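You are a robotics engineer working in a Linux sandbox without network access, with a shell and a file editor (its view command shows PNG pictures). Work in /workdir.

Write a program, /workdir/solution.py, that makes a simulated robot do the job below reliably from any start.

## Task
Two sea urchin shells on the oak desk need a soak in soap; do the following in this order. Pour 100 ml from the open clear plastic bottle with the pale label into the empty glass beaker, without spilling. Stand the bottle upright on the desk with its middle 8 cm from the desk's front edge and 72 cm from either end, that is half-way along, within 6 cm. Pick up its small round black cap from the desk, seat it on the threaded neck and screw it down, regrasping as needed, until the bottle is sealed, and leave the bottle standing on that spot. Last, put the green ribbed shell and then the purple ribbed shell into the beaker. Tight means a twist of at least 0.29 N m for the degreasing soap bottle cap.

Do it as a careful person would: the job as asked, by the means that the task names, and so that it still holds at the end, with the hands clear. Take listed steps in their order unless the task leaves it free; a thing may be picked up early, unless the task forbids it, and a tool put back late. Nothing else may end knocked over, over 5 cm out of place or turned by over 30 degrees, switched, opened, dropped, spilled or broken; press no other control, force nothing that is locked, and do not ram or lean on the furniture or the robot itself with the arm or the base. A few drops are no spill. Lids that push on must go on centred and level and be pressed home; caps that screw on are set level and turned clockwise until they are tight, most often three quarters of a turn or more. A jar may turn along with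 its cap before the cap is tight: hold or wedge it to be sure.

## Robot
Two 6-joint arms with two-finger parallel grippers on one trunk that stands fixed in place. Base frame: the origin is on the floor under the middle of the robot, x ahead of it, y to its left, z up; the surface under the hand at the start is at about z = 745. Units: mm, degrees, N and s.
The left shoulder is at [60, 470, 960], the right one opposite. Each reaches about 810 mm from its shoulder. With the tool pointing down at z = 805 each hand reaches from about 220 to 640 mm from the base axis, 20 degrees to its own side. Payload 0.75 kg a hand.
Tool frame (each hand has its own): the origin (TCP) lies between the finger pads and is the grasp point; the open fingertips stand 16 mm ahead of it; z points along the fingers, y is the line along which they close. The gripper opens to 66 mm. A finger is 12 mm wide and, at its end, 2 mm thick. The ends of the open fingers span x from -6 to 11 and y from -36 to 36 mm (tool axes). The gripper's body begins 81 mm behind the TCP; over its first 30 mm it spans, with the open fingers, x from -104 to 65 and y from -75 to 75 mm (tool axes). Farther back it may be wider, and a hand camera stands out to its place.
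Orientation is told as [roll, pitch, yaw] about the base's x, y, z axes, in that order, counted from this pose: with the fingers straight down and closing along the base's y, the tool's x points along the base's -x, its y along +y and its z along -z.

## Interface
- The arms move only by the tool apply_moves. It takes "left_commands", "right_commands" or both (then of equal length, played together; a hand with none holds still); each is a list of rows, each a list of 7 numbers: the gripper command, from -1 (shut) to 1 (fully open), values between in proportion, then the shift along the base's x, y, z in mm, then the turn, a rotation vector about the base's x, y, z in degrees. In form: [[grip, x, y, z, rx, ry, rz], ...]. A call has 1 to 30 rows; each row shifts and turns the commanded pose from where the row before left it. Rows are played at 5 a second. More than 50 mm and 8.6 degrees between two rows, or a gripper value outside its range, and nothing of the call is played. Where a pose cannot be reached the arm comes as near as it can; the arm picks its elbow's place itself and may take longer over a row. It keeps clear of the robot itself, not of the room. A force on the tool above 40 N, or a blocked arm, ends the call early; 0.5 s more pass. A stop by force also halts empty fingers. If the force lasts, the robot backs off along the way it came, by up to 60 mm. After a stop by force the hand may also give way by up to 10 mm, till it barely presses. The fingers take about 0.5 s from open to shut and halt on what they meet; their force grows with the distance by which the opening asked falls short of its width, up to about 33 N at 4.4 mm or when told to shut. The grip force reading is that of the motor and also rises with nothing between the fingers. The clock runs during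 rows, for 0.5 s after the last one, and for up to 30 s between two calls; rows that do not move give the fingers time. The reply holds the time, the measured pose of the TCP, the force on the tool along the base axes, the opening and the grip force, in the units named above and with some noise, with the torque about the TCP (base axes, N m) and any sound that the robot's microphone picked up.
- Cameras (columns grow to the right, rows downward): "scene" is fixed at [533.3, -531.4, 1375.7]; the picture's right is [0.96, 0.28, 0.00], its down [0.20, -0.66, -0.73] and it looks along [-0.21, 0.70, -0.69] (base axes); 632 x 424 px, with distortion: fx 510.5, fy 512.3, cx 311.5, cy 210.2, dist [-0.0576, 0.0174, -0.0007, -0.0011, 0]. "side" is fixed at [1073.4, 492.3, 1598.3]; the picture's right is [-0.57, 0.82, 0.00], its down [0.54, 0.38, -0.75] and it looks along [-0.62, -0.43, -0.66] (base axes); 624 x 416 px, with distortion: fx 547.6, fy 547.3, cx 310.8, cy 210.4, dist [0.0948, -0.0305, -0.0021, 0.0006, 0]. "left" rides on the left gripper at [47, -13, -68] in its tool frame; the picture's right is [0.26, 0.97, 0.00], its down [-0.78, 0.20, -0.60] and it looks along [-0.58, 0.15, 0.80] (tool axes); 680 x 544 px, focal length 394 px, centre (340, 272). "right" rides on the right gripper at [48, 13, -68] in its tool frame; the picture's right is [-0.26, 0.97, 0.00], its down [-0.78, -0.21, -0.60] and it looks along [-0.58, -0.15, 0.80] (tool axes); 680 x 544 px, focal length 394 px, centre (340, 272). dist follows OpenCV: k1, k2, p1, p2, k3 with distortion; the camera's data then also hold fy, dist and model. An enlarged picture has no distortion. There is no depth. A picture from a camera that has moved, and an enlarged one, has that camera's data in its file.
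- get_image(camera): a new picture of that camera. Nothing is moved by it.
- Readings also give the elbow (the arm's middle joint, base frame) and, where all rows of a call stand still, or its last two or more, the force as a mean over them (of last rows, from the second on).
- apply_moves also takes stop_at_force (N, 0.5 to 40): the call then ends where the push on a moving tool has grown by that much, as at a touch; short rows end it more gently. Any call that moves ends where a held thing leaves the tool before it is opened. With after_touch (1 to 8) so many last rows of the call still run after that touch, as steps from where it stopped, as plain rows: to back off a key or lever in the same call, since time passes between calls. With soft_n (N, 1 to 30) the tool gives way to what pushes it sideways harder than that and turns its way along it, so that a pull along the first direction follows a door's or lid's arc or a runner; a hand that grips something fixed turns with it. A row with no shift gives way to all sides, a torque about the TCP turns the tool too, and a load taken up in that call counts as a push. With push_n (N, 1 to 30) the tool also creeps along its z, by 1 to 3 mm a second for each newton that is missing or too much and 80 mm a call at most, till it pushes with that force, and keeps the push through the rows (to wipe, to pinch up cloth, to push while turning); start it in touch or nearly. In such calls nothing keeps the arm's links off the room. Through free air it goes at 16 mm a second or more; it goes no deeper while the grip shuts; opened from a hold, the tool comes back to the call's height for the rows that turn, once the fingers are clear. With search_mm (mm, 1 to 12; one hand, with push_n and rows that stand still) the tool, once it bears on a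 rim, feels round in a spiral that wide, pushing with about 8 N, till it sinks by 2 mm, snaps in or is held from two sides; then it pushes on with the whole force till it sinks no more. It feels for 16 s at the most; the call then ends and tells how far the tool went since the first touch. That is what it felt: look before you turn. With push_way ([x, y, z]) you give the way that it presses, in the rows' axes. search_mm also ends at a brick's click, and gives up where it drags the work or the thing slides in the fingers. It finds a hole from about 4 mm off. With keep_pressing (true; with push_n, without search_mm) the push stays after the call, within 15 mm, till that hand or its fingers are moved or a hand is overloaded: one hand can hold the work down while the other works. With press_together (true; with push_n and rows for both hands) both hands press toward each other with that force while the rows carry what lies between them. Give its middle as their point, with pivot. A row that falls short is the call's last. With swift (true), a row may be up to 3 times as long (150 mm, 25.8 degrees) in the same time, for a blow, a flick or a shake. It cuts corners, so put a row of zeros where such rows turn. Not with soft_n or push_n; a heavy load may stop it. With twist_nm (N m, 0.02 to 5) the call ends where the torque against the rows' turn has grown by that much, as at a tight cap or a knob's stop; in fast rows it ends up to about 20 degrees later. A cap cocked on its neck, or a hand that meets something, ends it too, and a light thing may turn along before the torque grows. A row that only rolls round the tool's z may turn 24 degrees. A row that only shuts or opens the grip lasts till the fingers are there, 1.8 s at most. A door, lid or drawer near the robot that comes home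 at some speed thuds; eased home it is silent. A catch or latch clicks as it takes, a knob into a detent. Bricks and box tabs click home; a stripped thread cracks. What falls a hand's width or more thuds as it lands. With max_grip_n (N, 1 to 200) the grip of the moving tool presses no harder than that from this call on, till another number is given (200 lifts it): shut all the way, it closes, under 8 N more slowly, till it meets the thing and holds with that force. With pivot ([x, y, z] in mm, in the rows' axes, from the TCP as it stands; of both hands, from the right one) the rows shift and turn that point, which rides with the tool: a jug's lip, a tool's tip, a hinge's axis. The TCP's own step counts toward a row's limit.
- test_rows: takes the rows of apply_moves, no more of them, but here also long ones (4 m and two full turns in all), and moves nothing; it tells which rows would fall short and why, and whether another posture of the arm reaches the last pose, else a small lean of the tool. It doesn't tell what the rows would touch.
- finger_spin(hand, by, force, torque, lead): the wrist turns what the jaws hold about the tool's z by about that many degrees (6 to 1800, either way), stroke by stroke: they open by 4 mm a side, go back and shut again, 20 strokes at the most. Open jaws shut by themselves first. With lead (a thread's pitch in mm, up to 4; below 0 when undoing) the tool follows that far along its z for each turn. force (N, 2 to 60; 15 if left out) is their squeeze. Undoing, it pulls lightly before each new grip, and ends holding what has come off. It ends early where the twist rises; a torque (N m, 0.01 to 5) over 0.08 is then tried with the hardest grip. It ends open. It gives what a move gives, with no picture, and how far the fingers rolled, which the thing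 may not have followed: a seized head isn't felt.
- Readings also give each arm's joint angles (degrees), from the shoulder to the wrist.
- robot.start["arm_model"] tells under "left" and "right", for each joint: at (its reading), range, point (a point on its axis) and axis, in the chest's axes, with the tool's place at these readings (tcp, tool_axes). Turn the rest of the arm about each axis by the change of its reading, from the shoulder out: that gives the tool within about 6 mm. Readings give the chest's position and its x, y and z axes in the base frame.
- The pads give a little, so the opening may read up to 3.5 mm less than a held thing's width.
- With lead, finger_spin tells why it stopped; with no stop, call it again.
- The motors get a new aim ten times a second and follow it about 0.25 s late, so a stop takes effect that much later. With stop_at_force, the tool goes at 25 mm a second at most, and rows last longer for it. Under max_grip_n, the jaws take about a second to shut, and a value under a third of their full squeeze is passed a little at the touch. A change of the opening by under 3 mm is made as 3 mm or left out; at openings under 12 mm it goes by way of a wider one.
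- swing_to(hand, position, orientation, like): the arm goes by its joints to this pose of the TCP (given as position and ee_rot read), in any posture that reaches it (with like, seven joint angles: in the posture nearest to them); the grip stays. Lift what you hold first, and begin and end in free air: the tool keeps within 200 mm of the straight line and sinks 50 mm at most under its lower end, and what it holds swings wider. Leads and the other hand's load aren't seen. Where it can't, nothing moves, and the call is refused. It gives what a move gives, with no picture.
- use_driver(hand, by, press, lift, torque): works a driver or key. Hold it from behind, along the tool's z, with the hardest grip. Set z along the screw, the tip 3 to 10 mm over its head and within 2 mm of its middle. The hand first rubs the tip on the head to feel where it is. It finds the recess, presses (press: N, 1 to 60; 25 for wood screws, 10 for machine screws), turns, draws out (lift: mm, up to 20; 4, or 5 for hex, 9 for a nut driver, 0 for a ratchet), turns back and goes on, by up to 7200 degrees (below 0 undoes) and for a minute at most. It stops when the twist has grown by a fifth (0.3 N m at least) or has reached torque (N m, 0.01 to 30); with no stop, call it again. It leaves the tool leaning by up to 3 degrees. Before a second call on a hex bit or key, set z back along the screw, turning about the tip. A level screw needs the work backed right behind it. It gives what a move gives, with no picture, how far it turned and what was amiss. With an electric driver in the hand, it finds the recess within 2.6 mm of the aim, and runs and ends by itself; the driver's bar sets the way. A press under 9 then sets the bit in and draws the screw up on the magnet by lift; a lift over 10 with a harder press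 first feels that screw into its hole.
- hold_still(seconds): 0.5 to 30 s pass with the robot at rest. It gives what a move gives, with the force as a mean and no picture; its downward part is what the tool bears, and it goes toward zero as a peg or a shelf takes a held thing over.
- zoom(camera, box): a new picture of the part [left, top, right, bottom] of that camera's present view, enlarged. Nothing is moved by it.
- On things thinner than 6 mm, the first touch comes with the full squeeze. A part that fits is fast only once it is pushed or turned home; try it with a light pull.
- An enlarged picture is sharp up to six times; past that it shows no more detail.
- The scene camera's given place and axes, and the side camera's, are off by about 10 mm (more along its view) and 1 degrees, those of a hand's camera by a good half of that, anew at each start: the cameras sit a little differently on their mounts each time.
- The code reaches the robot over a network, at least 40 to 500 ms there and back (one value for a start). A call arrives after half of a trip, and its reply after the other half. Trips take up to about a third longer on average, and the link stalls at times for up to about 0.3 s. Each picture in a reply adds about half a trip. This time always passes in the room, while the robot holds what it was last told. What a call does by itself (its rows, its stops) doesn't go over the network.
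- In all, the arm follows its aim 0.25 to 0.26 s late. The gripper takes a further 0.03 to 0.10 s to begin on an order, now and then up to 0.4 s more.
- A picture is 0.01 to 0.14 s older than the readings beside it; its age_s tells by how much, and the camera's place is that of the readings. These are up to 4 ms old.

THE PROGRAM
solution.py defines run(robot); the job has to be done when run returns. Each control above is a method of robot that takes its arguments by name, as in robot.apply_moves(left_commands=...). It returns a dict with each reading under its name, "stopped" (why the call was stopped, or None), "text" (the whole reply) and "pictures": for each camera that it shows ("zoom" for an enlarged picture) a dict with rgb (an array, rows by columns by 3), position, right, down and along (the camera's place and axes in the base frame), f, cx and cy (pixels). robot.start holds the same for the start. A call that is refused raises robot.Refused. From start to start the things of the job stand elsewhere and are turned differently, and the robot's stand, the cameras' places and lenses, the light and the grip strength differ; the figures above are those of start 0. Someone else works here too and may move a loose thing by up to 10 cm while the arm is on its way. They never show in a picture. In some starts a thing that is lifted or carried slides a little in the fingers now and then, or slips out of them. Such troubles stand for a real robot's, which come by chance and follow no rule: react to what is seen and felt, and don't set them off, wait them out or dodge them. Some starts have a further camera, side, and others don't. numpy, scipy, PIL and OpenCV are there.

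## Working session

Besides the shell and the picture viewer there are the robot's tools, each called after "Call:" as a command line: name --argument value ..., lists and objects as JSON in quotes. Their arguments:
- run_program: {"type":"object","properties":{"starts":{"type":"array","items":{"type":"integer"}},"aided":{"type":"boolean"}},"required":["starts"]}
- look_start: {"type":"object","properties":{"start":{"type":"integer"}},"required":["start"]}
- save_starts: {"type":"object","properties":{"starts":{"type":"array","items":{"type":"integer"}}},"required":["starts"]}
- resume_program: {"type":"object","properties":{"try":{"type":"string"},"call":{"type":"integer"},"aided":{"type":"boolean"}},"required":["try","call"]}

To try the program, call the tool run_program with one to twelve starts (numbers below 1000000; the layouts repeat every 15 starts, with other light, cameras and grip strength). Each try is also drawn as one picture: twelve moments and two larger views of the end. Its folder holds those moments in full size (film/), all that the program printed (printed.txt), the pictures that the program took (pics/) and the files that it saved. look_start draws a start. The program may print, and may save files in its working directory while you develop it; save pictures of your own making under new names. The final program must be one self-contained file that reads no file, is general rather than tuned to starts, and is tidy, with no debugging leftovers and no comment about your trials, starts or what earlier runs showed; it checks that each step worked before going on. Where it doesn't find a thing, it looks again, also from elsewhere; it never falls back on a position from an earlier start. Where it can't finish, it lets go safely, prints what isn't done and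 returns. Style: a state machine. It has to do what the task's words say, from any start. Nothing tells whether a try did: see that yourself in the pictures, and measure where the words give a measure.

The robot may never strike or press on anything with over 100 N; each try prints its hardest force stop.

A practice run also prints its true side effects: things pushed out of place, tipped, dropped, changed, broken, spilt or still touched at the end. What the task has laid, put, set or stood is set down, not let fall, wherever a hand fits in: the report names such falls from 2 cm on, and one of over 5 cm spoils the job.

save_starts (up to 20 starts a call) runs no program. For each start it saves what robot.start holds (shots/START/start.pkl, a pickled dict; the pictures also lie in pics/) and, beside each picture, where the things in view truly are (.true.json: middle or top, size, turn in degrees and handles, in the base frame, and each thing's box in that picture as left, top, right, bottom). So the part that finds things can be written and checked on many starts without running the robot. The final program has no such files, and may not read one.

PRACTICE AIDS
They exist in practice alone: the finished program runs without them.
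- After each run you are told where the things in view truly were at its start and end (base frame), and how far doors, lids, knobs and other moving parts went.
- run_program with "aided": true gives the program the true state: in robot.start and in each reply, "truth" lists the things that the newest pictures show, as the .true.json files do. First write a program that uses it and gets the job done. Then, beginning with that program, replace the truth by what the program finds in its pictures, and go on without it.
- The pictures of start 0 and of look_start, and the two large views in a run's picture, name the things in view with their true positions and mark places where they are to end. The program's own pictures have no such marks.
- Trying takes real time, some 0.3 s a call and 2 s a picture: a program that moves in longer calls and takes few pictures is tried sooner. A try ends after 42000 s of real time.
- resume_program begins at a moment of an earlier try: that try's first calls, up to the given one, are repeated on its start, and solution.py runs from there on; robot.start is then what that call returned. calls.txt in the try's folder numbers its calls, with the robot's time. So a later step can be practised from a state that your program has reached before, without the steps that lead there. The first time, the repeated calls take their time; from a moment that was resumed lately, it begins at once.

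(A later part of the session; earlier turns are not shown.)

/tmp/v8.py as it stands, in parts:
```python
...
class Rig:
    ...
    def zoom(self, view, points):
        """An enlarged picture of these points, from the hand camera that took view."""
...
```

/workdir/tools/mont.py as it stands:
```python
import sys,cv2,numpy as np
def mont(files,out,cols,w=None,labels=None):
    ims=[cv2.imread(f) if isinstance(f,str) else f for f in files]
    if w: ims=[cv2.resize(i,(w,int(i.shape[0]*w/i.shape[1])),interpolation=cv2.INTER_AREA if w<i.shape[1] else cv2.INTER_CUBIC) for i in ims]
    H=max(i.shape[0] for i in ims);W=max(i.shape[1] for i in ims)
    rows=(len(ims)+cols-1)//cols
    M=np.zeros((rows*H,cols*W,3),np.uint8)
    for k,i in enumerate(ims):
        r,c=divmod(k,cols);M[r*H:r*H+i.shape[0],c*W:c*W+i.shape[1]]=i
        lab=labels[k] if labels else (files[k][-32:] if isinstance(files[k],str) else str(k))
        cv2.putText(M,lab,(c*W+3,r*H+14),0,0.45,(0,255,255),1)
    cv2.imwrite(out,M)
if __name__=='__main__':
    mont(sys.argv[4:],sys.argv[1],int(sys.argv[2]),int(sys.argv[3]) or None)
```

```bash
cd /workdir && sed -n 1975,2504p solution.py
```

```text
        axis = pose[1] @ axis_turn(1, swivel) @ hold.axis
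        middle, fit = CAP_OUTLINE.fit(view, expected, axis, reach)
        unlikely = 0.003 * abs(swivel) + 0.006 * np.linalg.norm(middle - expected)
        fits.append((fit - unlikely, middle, swivel))
    return max(fits, key=lambda fit: fit[0])[1:]


class Capping:
    """Seats the held cap on the bottle, which the other hand steadies, and screws it down."""

    SEATED = -7.0           # a cap that is lower than this has slid over the neck
    OVER_COLLAR = 14.2      # then its middle is so far over the collar
    AIM_SHORT = 0.5         # the arm yields outward as it bears down
    FIRM, TIGHT = 0.33, 0.55    # twists as read, which includes some of the wrist's friction
    LEAST_TURN, MOST_TURN = 95.0, 900.0

    def __init__(self, crew, arm, stroke):
        self.crew, self.arm, self.stroke = crew, arm, stroke
        self.hold, self.as_taken = arm.hold, replace(arm.hold)
        self.top = np.r_[crew.world.places["bottle"][:2], arm.hold.taken_from[2] + BOTTLE_HEIGHT]
        self.cap_height = None      # once it sits on the neck
        self.turned = self.turned_firmly = 0.0

    def pose(self, height, azimuth):
        """The tool's pose with the cap's lower edge this far over the bottle's top."""
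        return self.hold.pose(self.top + height * UP, azimuth)

    def joints(self, height, azimuths):
        return self.arm.kin.inverse(*self.pose(height, np.array(azimuths)), self.hold.bend)

    @property
    def height(self):
        return (self.hold.point(self.arm.pose) - self.top)[2]

    @property
    def twist(self):
        """The torque with which the cap resists being turned."""
        along = self.arm.pose[1][:, 2]
        return self.arm.moment @ along / along[2]

    def measure_cap(self):
        """Notes how the cap sits in the fingers; gives the picture, with the cap left out."""
        view, hold, (place, axes) = self.crew.look(self.arm), self.hold, self.arm.pose
        middle, swivel = cap_in_hand(view, (place, axes), hold)
        hold.upright = hold.upright @ axis_turn(1, -swivel)
        hold.foot = (middle - place) @ axes - SHAPES["cap"].height * hold.axis
        if (np.linalg.norm(hold.foot - self.as_taken.foot) > 6.0
                or hold.axis @ self.as_taken.axis < 0.98):
            hold.upright, hold.foot = self.as_taken.upright, self.as_taken.foot
            raise BadHold("the cap has slid in the fingers")
        CAP_OUTLINE.hide(view, middle, axes @ hold.axis)
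        return view

    def line_up(self):
        """Brings the cap closely over the neck, measuring both in the same pictures."""
        arm, azimuth = self.arm, self.stroke[0]
        self.measure_cap()
        for height in (9.0, 4.0, 3.5, 3.0):
            self.crew.ease(arm, *self.pose(height, azimuth), within=0.15 * height)
            view = self.measure_cap()
            collar, fit = NECK_OUTLINE.fit(view, self.top - COLLAR_DEPTH * UP, UP, 6.0)
            if fit > 0.45:
                self.top = collar + COLLAR_DEPTH * UP - self.AIM_SHORT * heading(azimuth)
            if self.height < 6.0 and level_distance(self.hold.point(arm.pose), self.top) < 0.6:
                return

    def lower(self):
        """Lowers the cap over the neck. Each time that it meets the rim it is lined up anew,
        since a light touch does not shift it in the fingers; at last the hand feels its way."""
        crew, arm, azimuth = self.crew, self.arm, self.stroke[0]
        for _ in range(5):
            self.line_up()
            crew.glide(arm, *self.pose(-9.0, azimuth), speed=2.5, rest=3)
            if self.height < -5.0:
                crew.glide(arm, *self.pose(-15.0, azimuth), speed=2.5, rest=3)
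                break
        if self.height > self.SEATED:
            crew.feel_down(arm)

    def is_seated(self):
        """Whether the cap has slid over the neck, rather than given way in the fingers:
        then the picture shows it level, and close over the bottle's collar."""
        view = self.crew.look(self.arm)
        middle, swivel = cap_in_hand(view, self.arm.pose, self.hold)
        CAP_OUTLINE.hide(view, middle, UP)
        expected = middle - self.OVER_COLLAR * UP
        collar, fit = NECK_OUTLINE.fit(view, expected, UP, 6.0)
        off = np.linalg.norm(np.cross(collar - expected, unit(expected - view.origin)))
        return self.height < self.SEATED and abs(swivel) < 10.0 and fit > 0.5 and off < 2.5

    def seat(self):
        """Sets the cap on the neck."""
        self.measure_cap()
        self.crew.carry(self.arm, *self.pose(32.0, self.stroke[0]))
        self.lower()
        if not self.is_seated():
            self.take_off()
            raise BadHold("the cap does not slide over the neck")
        self.arm.hold, self.cap_height = None, self.height

    def take_off(self):
        """Turns the cap back and lifts it off."""
        self.arm.hold = self.hold
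        self.turn_back(self.height)
        self.crew.glide(self.arm, *self.pose(32.0, self.stroke[0]), speed=6.0)

    def turn_back(self, height):
        """Turns the hand about the neck to the start of its stroke."""
        middle = self.stroke.mean()
        now = middle + wrapped(self.hold.azimuth(self.arm.pose[1]) - middle)
        path = self.joints(height, np.linspace(now, self.stroke[0], 12))
        self.crew.follow(self.arm, path, rest=2)

    def regrip(self):
        """Takes hold of the cap on the neck at the start of a stroke."""
        crew, arm = self.crew, self.arm
        crew.set_grip(arm, 52.0)
        if np.linalg.norm(self.hold.point(arm.pose) - self.top) > 25.0:
            crew.go(arm, self.joints(35.0, self.stroke[0]), within=2.0)
            crew.ease(arm, *self.pose(self.cap_height, self.stroke[0]))
        self.turn_back(self.cap_height)
        crew.settle(arm, self.joints(self.cap_height, self.stroke[0]), 1.0)
        crew.squeeze(arm, "cap", 200.0)

    def turn(self):
        """One stroke, pressing lightly; tells whether the cap is tight. If the fingers
        are too weak for TIGHT, they slip on the cap at a twist that is still enough."""
        azimuths = np.arange(self.stroke[0] - 5.0, self.stroke[-1] - 1.0, -5.0)
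        path, twist, tight = self.joints(self.cap_height - 3.0, azimuths), 0.0, False
        while len(path) and not tight:
            part, path = np.split(path, [1 if twist > 0.2 else 3])
            self.crew.send(self.arm, self.arm.orders_along(part))
            before, twist = twist, self.twist
            self.turned += 5.0 * len(part)
            self.turned_firmly += 5.0 * (twist > self.FIRM)
            tight = (before > 0.2 and twist > self.TIGHT) or self.turned_firmly >= 25.0
        self.cap_height = max(self.height, self.cap_height - 1.3)
        return tight

    def screw(self):
        """Turns the cap stroke by stroke until it is tight."""
        self.regrip()
        while not self.turn():
            if self.turned > self.MOST_TURN:
                self.take_off()
                raise BadHold("the cap does not take the thread")
            self.regrip()
        if self.turned < self.LEAST_TURN:
            self.take_off()
            raise BadHold("the cap is cocked")
        with contextlib.suppress(Setback):      # the wound-up wrist is still off its order
            self.crew.set_grip(self.arm, 52.0)


# ---------------------------------------------------------------------------
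# Shells
# ---------------------------------------------------------------------------

RELEASE_PLAY = 5.0          # the fingers open by this much to let a shell go
RELAY_COST = 15.0           # of laying a shell down for the other hand
HOVER = 35.0                # a shell waits this far over the place where it is let go


def finger_points(opening):
    """Points along the outer edges of both fingers, tool axes."""
    table = np.array(FINGER[::-1], float)
    z = np.arange(-50.0, 17.0, 2.0)
    low, high, outer = (np.interp(z, table[:, 0], table[:, k]) for k in (1, 2, 4))
    return np.vstack([np.column_stack([x, side * (outer + opening / 2.0 - 33.0), z])
                      for x in (low, high) for side in (1.0, -1.0)])


def release_place(hold, axes, opening):
    """Where the tool, turned like axes, holds a shell lowest in the beaker's mouth; from
    the beaker's foot."""
    middle = axes @ (hold.foot + SHAPES[hold.name].height * hold.axis)
    fingers = finger_points(opening + 1.0) @ axes.T - middle
    too_wide = np.hypot(fingers[:, 0], fingers[:, 1]) > Gauge.RADIUS - 3.0
    return (SHAPES["beaker"].height + 2.0 - fingers[too_wide, 2].min()) * UP - middle


@dataclass
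class Drop:
    cost: float
    axes: np.ndarray
    bend: float


def drops(world, arm, hold):
    """Ways for this arm to lower a shell into the beaker's mouth. A flat hand reaches far,
    but not deep."""
    beaker = world.places["beaker"]
    azimuths, awkward = azimuths_for(arm, beaker)
    for dip, bend in itertools.product((90, 80, 70, 60, 50, 42, 32, 22), (1.0, -1.0)):
        axes = tool_axes(azimuths, dip)
        offset = release_place(hold, tool_axes(0.0, dip), 47.0)
        places = beaker + axis_turn(2, azimuths) @ offset
        joints = arm.kin.inverse(places[:, None] + np.array([0.0, HOVER])[:, None] * UP,
                                 axes[:, None], bend)
        costs = awkward + (90.0 - dip) / 4.0 + 8.0 * max(42.0 - dip, 0.0) + way_cost(
            world, arm, joints, opening=48.0, load=NO_LOAD, ignore=("beaker", hold.name))
        yield Drop(costs.min(), axes[costs.argmin()], bend)


def shows_afloat(view, name, beaker):
    """Whether the view shows this shell in the beaker, bright on the dark soap."""
    points = beaker + 38.0 * UP + np.array([circle(radius, 24) for radius in (8, 16, 22, 27)])
    tone = sampled(tones(view), view.project(points))
    return np.mean((SHAPES[name].shade(tone) > 0.15) & (tone[..., 0] > 3.7)) > 0.08


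@dataclass
class ShellWay:
    cost: float
    grasp: Grasp
    relay: Grasp | None     # how the shell is first laid down for the other hand


def shell_ways(world, name):
    for arm, other in itertools.permutations(world.arms):
        grasp = best_grasp(world, arm, name, world.places[name])
        direct, second = (min(drop.cost for drop in drops(world, hand, grasp.hold))
                          for hand in (arm, other))
        yield ShellWay(grasp.cost + direct, grasp, None)
        if np.isfinite(grasp.cost) and second + RELAY_COST < direct:
            for foot in world.free_spots(name)[:5]:
                relay = grasp_at(world, arm, grasp.hold, foot)
                cost = relay.cost + best_grasp(world, other, name, foot).cost + second
                yield ShellWay(grasp.cost + cost + RELAY_COST, grasp, relay)


# ---------------------------------------------------------------------------
# The job
# ---------------------------------------------------------------------------

SHELLS = ("green shell", "purple shell")
POURING, STANDING = "pour the soap", "stand the bottle on its spot"
CAPPING, SOAKING = "screw the cap down", "put the {} into the beaker"
SPOT_PLAY = (22.0, 38.0)    # the bottle may be stood so far off the spot, to be in reach
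SPOT_LIMIT = 47.0           # found farther off than this, it is stood anew
CRAMPED = 1000.0            # the cost of a place where it cannot be steadied and capped
# A pose out of reach or a blank picture may also show as an error of the numerics.
TROUBLES = (Setback, ValueError, IndexError, cv2.error)


class Job(Handler):
    """The state machine. Each state is a method that gives the name of the next one, or
    raises a Setback; then the hands recover and the state is tried again."""

    # Where a state needs a thing in the hand: the state that fetches it.
    FETCHED_BY = {"aim_bottle": "take_bottle", "pour": "take_bottle",
                  "stand_bottle": "take_bottle", "seat_cap": "take_cap",
                  "pass_shell": "take_shell", "drop_shell": "take_shell"}
    MOST_VISITS = 12        # to any one state

    def __init__(self, robot):
        super().__init__(robot)
        self.to_do = [POURING, STANDING, CAPPING, *map(SOAKING.format, SHELLS)]
        self.shells = list(SHELLS)
        self.holds_tried = np.zeros(2 * len(POURING_HOLDS))
        self.holder = None      # the arm that steadies the bottle
        self.cap_aside = False  # whether the bottle has to leave its spot to be capped
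        self.pouring = self.cap_way = self.capping = self.relay = None

    def run(self, state="survey"):
        visits, trouble = collections.Counter(), None
        while state != "done":
            visits[state] += 1
            if visits[state] > self.MOST_VISITS:
                self.give_up()
                break
            try:
                if trouble:
                    state = self.recover(state, trouble)
                state, trouble = getattr(self, state)(), None
            except TROUBLES as setback:
                print(f"Setback in {state}: {setback}")
                trouble = setback
        print("Not done: " + "; ".join(self.to_do) if self.to_do else "The job is done.")

    @property
    def carrier(self):
        return next((arm for arm in self.arms if arm.hold), None)

    def tick_off(self, step):
        self.to_do = [other for other in self.to_do if other != step]

    @property
    def busy(self):
        return [arm for arm in self.arms if arm.hold or arm is self.holder]

    def recover(self, state, trouble):
        """Clears the empty hands away, lays down what has slid, finds what is missing, and
        gives the state to go on in."""
        missing = trouble.name if isinstance(trouble, Missing) else None
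        if self.carrier and self.carrier.hold.name == missing:
            self.withdraw(self.carrier)
        self.end_pouring(rise=70.0 * (missing == "beaker"))
        for arm in self.arms:
            if arm not in self.busy:
                self.withdraw(arm)
        if self.carrier and (isinstance(trouble, BadHold) or not self.carrier.hold.trusted
                             or state in self.FETCHED_BY.values()):
            self.put_back(self.carrier)
        if missing in SHELLS and state != "take_shell":
            return "check_shell"
        if missing and not self.search(missing, self.busy):
            raise BadHold(f"the {missing} was not found")       # the laden hand may hide it
        if self.carrier:
            return {"pour": "aim_bottle", "screw_cap": "seat_cap"}.get(state, state)
        if state == "screw_cap" and "cap" in self.world.places:
            return "take_cap"
        return self.FETCHED_BY.get(state, state)

    def end_pouring(self, rise=0.0):
        """Turns the bottle upright again, so much higher than it was, if it is tilted."""
        pouring = self.pouring
        if pouring and pouring.tilt:
            if self.carrier:
                pouring.swing(0.0, rise)
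                self.carrier.hold.stripes = None        # the soap stands lower now
            pouring.tilt = 0.0

    def give_up(self):
        """Sets down what is held and clears the hands."""
        with contextlib.suppress(*TROUBLES):
            self.end_pouring()
            if self.carrier:
                self.put_back(self.carrier)
        for arm in sorted(self.arms, key=lambda arm: arm is self.holder):
            with contextlib.suppress(*TROUBLES):
                self.withdraw(arm)

    def survey(self):
        """Calibrates the arms, and finds the things and the desk."""
        self.calibrate()
        self.find_things()
        self.find_desk()
        for name in SHAPES:
            if name not in self.world.places and not self.search(name):
                raise Setback(f"the {name} was not found")
        self.recalibrate()
        self.find_things()
        self.calibration = None
        return "take_bottle"

    @property
    def on_spot(self):
        return level_distance(self.world.places["bottle"], self.world.desk.spot) < SPOT_LIMIT

    def feet(self):
        """Places for the bottle, on or near the asked spot unless it is to be capped aside,
        each with the cost of the work that is left to do round it."""
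        spot = np.r_[self.world.desk.spot[:2], self.world.top]
        near = np.vstack([spot, *(spot + circle(radius, 8) for radius in SPOT_PLAY)])
        for foot in self.world.free_spots("bottle")[:30] if self.cap_aside else near:
            world = self.world.imagined("bottle", foot)
            cost = min(level_distance(foot, spot) / 14.0, 3.0) ** 2
            if CAPPING in self.to_do:
                cost += min(least_cost(cap_ways(world, foot)), CRAMPED)
            for name in self.shells:
                cost += min(least_cost(best_grasp(world, arm, name, world.places[name])
                                       for arm in self.arms), 200.0)
            yield foot, cost

    def standing(self, arm, hold, feet):
        """The best way to stand the bottle, held like this, on one of feet."""
        return min((grasp_at(self.world, arm, hold, foot, cost) for foot, cost in feet),
                   key=lambda way: way.cost)

    def take_bottle(self):
        world, ways, feet = self.world, [], list(self.feet())
        foot, to_pour = world.places["bottle"], POURING in self.to_do
        for k, (arm, hold) in enumerate(itertools.product(self.arms, POURING_HOLDS)):
            cost = self.standing(arm, hold, feet).cost
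            if to_pour:     # if need be, the other hand stands the bottle afterwards
                cost = min(cost, 2.0 * CRAMPED) + least_cost(pour_ways(world, arm, hold, foot))
            ways.append(grasp_at(world, arm, hold, foot, cost + 25.0 * self.holds_tried[k]))
        way = cheapest(ways, "take the bottle")
        if to_pour:
            self.locate("beaker", way.arm)
        self.pick_up(way)
        self.holds_tried += [other is way for other in ways]
        return "aim_bottle" if to_pour else "stand_bottle"

    def aim_bottle(self):
        arm = self.carrier
        for way in pour_ways(self.world, arm, arm.hold, arm.pose[0]):
            self.pouring = Pouring(self, arm, way, self.pouring)
            if self.pouring.watchable():
                self.pouring.aim()
                return "pour"
        raise BadHold("there is no way to pour")

    def pour(self):
        pouring = self.pouring
        pouring.fill()
        self.tick_off(POURING)
        print(f"Poured {pouring.content:.0f} ml.")
        self.end_pouring()
        self.park(pouring.watcher)
        return "stand_bottle"

    def stand_bottle(self):
        arm = self.carrier
        self.check_hold(arm)
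        way = cheapest([self.standing(arm, arm.hold, self.feet())], "stand the bottle", BadHold)
        self.set_down(arm, way.foot, way.azimuth)
        self.cap_aside |= way.cost > CRAMPED
        self.park(arm)
        if CAPPING in self.to_do:
            return "steady_bottle"
        return "take_shell" if self.shells else "inspect"

    def steady_bottle(self):
        """One hand takes hold of the standing bottle, after the other has measured its place."""
        places = self.world.places
        ways = [way for way in cap_ways(self.world, places["bottle"]) if np.isfinite(way.cost)]
        if not ways or not (self.on_spot or self.cap_aside):
            return "take_bottle"
        self.cap_way = way = cheapest(ways, "cap the bottle")
        holder = way.steadying.arm
        self.locate("bottle", self.other(holder))
        seen = places["bottle"]
        self.park(self.other(holder))
        self.grasp(way.steadying)
        if level_distance(places["bottle"], seen) < 7.0:
            places["bottle"] = np.r_[seen[:2], places["bottle"][2]]
        self.holder = holder
        if not self.cap_aside:
            self.tick_off(STANDING)
        return "take_cap"

    def take_cap(self):
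        capper = self.other(self.holder)
        way = grasp_at(self.world, capper, self.cap_way.hold, self.world.places["cap"],
                       crowd=self.world.crowd(capper))
        if not np.isfinite(way.cost):
            return "free_bottle"
        self.pick_up(way)
        return "seat_cap"

    def seat_cap(self):
        capping = Capping(self, self.carrier, self.cap_way.stroke)
        capping.seat()
        self.capping = capping
        return "screw_cap"

    def screw_cap(self):
        self.capping.screw()
        self.tick_off(CAPPING)
        self.shapes["bottle"], self.cap_aside = CAPPED_BOTTLE, False
        return "free_bottle"

    def free_bottle(self):
        for arm in (self.other(self.holder), self.holder):
            self.withdraw(arm)
        self.holder = None
        if CAPPING in self.to_do:
            return "steady_bottle"
        return "take_shell" if self.on_spot else "take_bottle"

    def take_shell(self):
        if self.shells[0] not in self.world.places:
            return "check_shell"
        way = cheapest(shell_ways(self.world, self.shells[0]), f"take the {self.shells[0]}")
        arm, self.relay = way.grasp.arm, way.relay
        self.park(self.other(arm))
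        if self.relay is None:
            self.locate("beaker", arm)
        self.pick_up(way.grasp)
        return "drop_shell" if self.relay is None else "pass_shell"

    def pass_shell(self):
        """Lays the shell down within the other hand's reach."""
        self.set_down(self.carrier, self.relay.foot, self.relay.azimuth)
        return "take_shell"

    def drop_shell(self):
        """Lowers the shell into the beaker as far as the fingers fit, and lets it go."""
        arm, places = self.carrier, self.world.places
        hold, opening = arm.hold, arm.width + RELEASE_PLAY
        drop = cheapest(drops(self.world, arm, hold), "reach the beaker", BadHold)
        place = places["beaker"] + release_place(hold, drop.axes, opening)
        self.go(arm, arm.kin.inverse(place + HOVER * UP, drop.axes, drop.bend), within=2.0)
        self.check_hold(arm)
        view = self.look(arm)
        hold.foot = hold.foot + self.shift_in_hand(arm, view)
        places["beaker"] = self.confirm("beaker", [view])
        place = places["beaker"] + release_place(hold, drop.axes, opening)
        self.ease(arm, place + 18.0 * UP, drop.axes)
        self.confirm("beaker", [self.look(arm)])
        self.ease(arm, place, drop.axes)
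        self.check_hold(arm)
        arm.hold = None
        self.set_grip(arm, opening)
        self.glide(arm, place + HOVER * UP, speed=8.0)
        self.set_grip(arm, FULL_OPENING)
        return "check_shell"

    def check_shell(self):
        """Looks for the shell in the beaker and, if it is not there, on the desk."""
        name, beaker = self.shells[0], self.world.places["beaker"]
        for arm in sorted(self.arms, key=lambda arm: level_distance(arm.pose[0], beaker)):
            view = self.look_at(arm, beaker + 70.0 * UP, *CLOSE_SIGHTS, ("beaker",))
            if view and shows_afloat(view, name, beaker):
                self.world.places.pop(name, None)
                self.tick_off(SOAKING.format(self.shells.pop(0)))
                return "take_shell" if self.shells else "inspect"
            self.park(arm)
        if not self.search(name):
            raise Setback(f"the {name} was not found")
        return "take_shell"

    def inspect(self):
        """Checks that the capped bottle is still on its spot, and clears the hands."""
        places = self.world.places
        arms = sorted(self.arms, key=lambda arm: level_distance(arm.pose[0], places["bottle"]))
        self.park(arms[1])
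        self.locate("bottle", arms[0])
        self.park(arms[0])
        if not self.on_spot:
            self.to_do = [STANDING]
            return "take_bottle"
        self.tick_off(STANDING)
        return "done"


def run(robot):
    Job(robot).run()
```

```bash
cd /workdir && cat > /tmp/chk.py <<'E'
import sys,glob,cv2
sys.path.insert(0,'tools')
from mont import mont
S=[155,157,158,160,162,164,165,166,167,168,176,178]
z=[sorted(glob.glob(f'runs/046_start{s}/pics/*zoom.png'))[-1] for s in S]
mont(z,'view/z46.png',4,480,[str(s) for s in S])
e=[sorted(glob.glob(f'runs/046_start{s}/film/*.png'))[-1] for s in S]
print(cv2.imread(e[0]).shape, cv2.imread('runs/046_start162/film.png').shape)
mont(e,'view/e46.png',3,640,[str(s) for s in S])
E
python /tmp/chk.py; tail -5 runs/046_start162/calls.txt | cut -c1-300; grep -n -i "crack\|thud\|click\|sound" runs/046_start*/calls.txt | head
```

```text
(400, 640, 3) (1000, 1280, 3)
416 803.6 s apply_moves
417 803.6 s get_image
418 806.3 s apply_moves
419 806.4 s get_image
420 811.5 s apply_moves
```

View /workdir/view/z46.png

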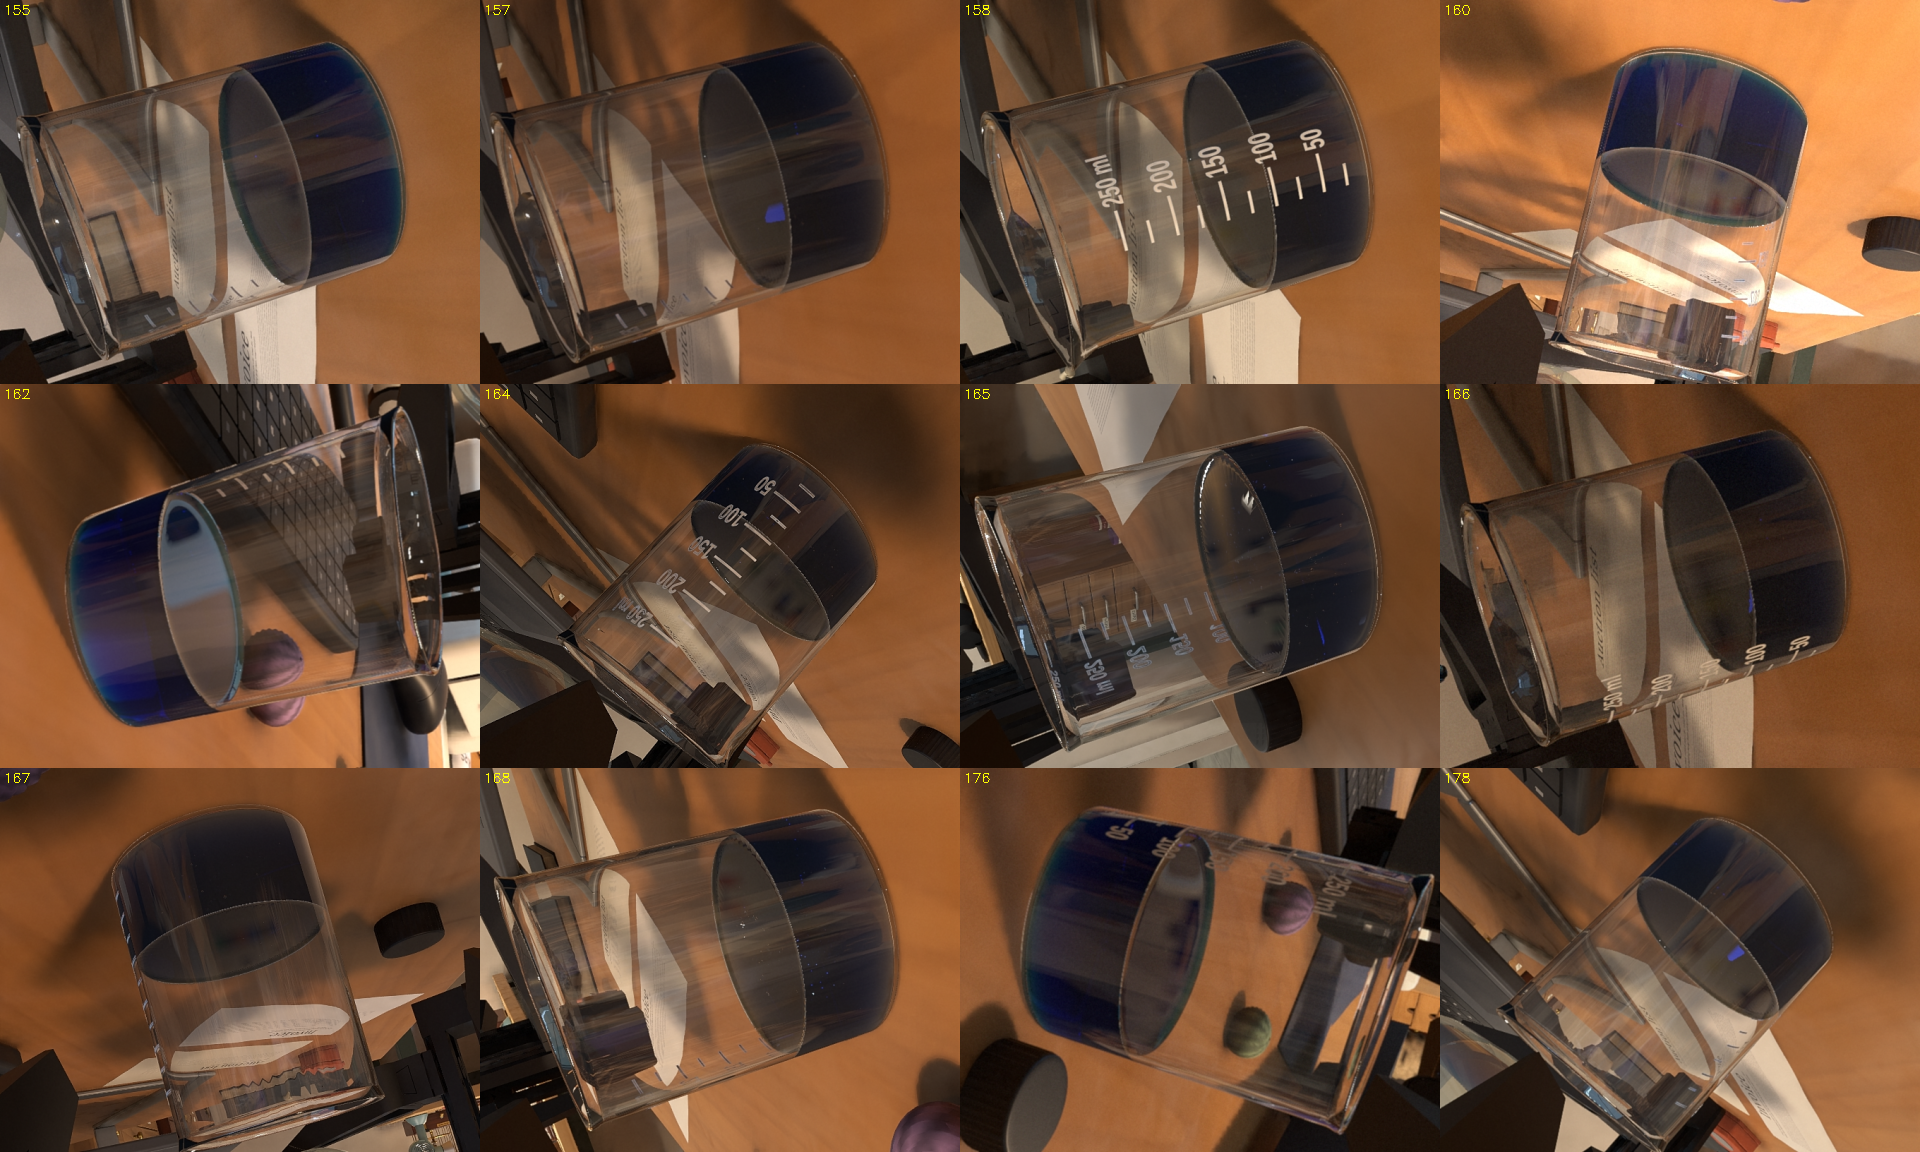

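View /workdir/view/e46.png

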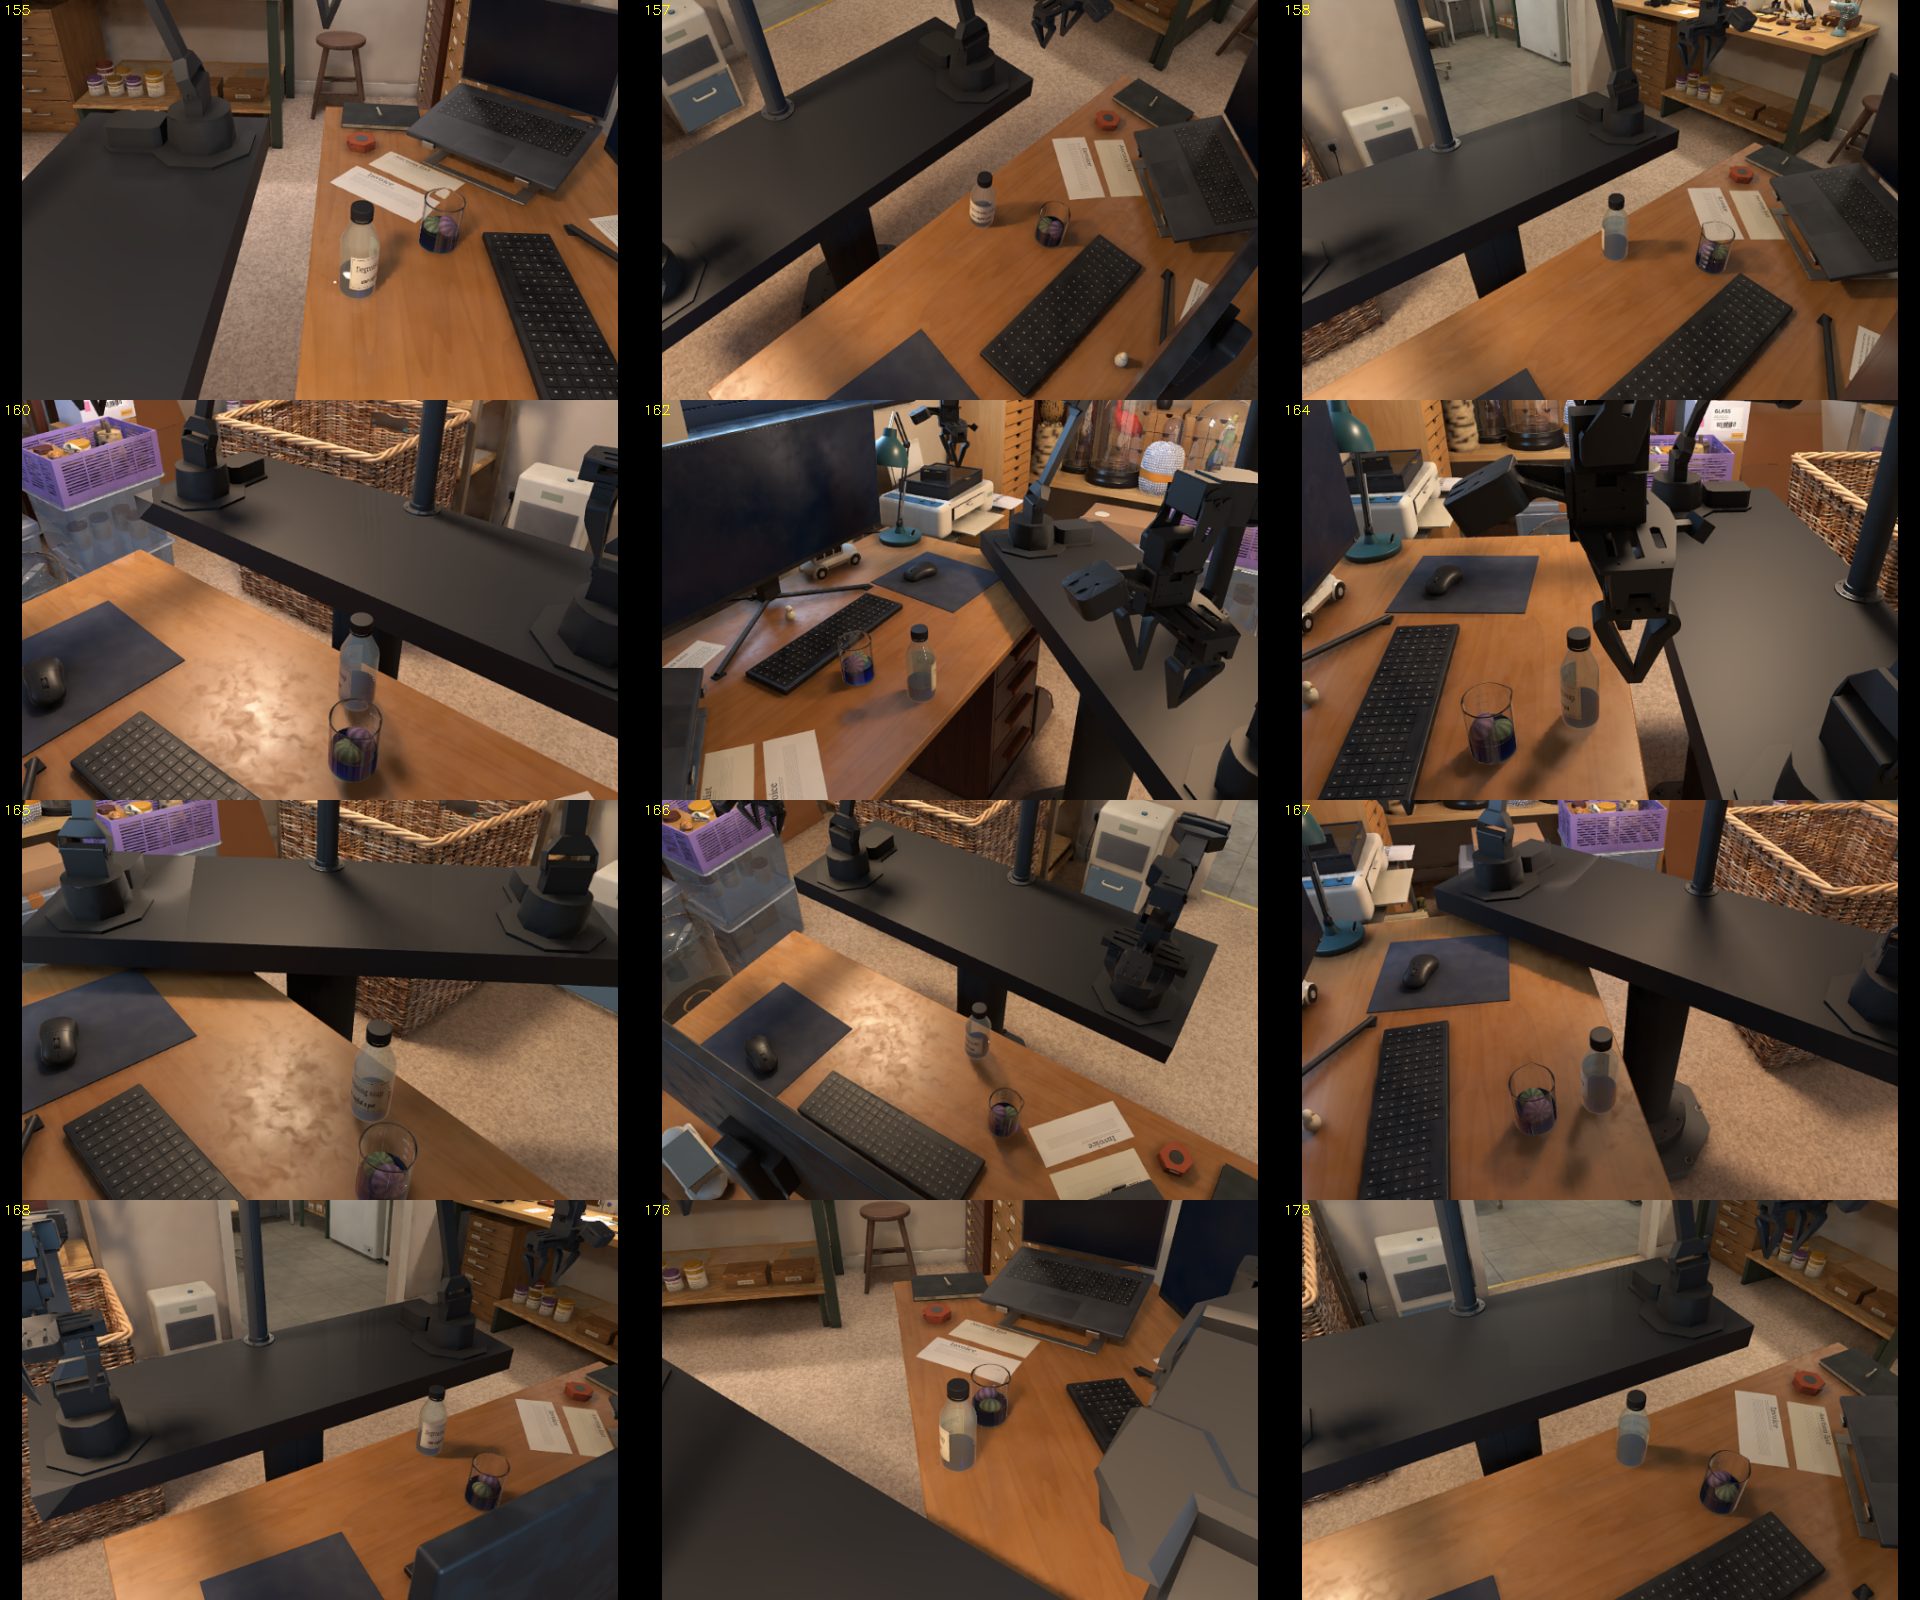

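```bash
cd /workdir && cat > /tmp/chk2.py <<'E'
import sys,glob,cv2,json,numpy as np
sys.path.insert(0,'tools')
from mont import mont
goal={0:(488,92),2:(488,92),1:(380,210),7:(380,210),3:(330,210),10:(330,210),14:(330,210),4:(380,160),5:(380,160),8:(380,160),6:(488,21),12:(488,21),9:(430,160),11:(382,-85),13:(330,160)}
end={155:(377,169),157:(376,195),158:(377,155),160:(324,183),162:(483,22),164:(332,202),165:(485,89),166:(371,195),167:(462,91),168:(322,196),176:(361,-80),178:(329,163)}
print({s:round(float(np.hypot(*(np.array(e)-goal[s%15])))) for s,e in end.items()})
ims=[];labs=[]
for s in (155,162,165,167,176,178):
    fs=sorted(glob.glob(f'runs/046_start{s}/pics/*_left.png')+glob.glob(f'runs/046_start{s}/pics/*_right.png'))
    for f in fs[-2:]:
        ims.append(f);labs.append(f'{s} '+f.split('/')[-1])
mont(ims,'view/c46.png',4,480,labs)
E
python /tmp/chk2.py; cmp solution.py runs/046_start178/solution.py && echo same; grep -n -i "open(\|imread\|imwrite\|pickle\|truth\|start [0-9]\|debug\|trial" solution.py; sed -n 1,25p solution.py
```

```text
{155: 9, 157: 16, 158: 6, 160: 28, 162: 5, 164: 8, 165: 4, 166: 17, 167: 26, 168: 16, 176: 22, 178: 3}
same
"""Pour soap into a beaker, stand and cap the bottle, and put two shells in to soak.

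The hand cameras first calibrate the arms (the zero errors of the joints and the
cameras' mounts), so that things can be measured and reached to about a millimetre.
A state machine (class Job) then does the steps in turn and checks each of them.
Units are mm, degrees, N and ml; places are in the robot's base frame.
"""
import collections
import contextlib
import copy
import itertools
from dataclasses import dataclass, replace

import cv2
import numpy as np
from scipy import ndimage
from scipy.sparse.csgraph import dijkstra
from scipy.spatial.distance import cdist
from scipy.spatial.transform import Rotation


POUR_ML = 100.0
DESK_HEIGHT, DESK_LENGTH = 745.0, 1440.0
BOTTLE_HEIGHT, NECK_RADIUS = 158.0, 13.0
SPOT_DEPTH = 80.0           # the bottle is to stand this far from the desk's front edge
```

View /workdir/view/c46.png

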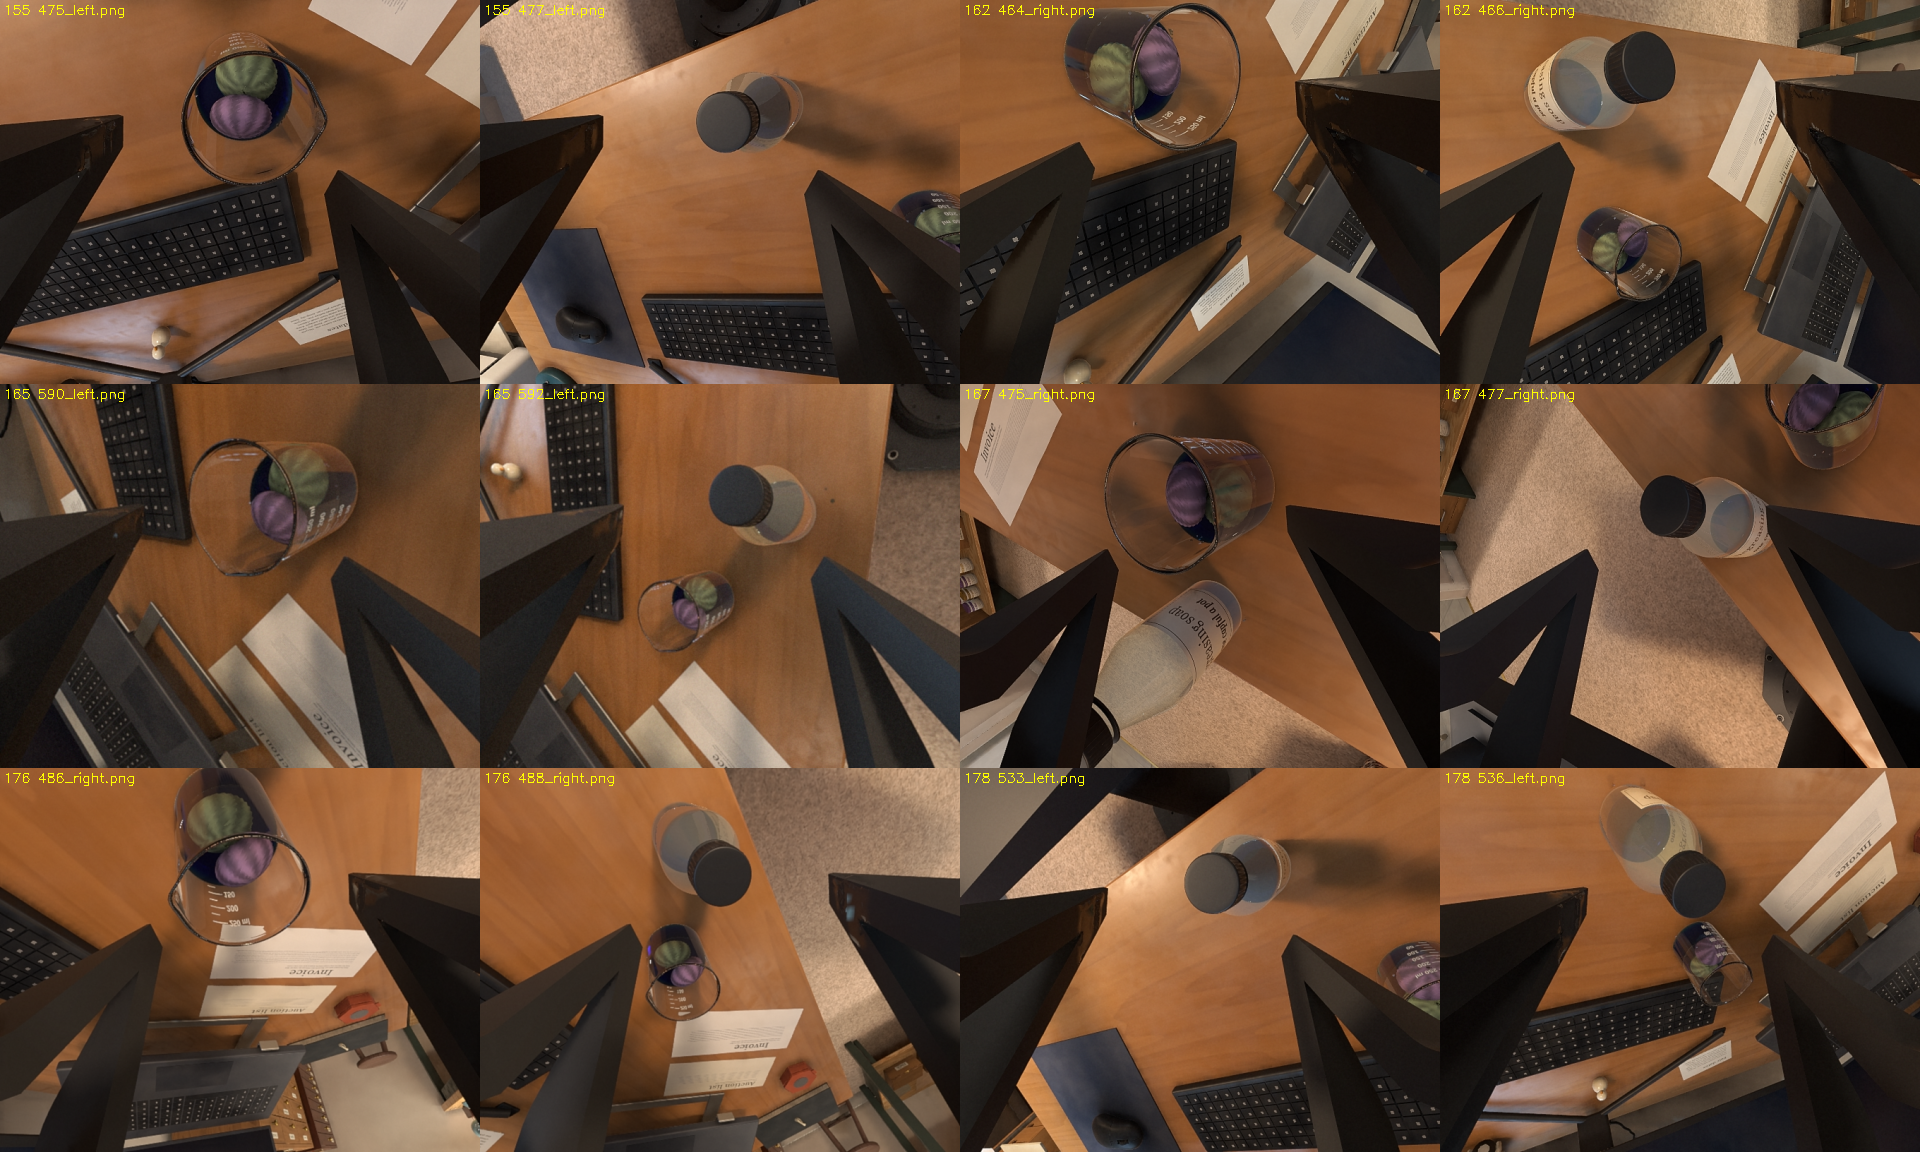

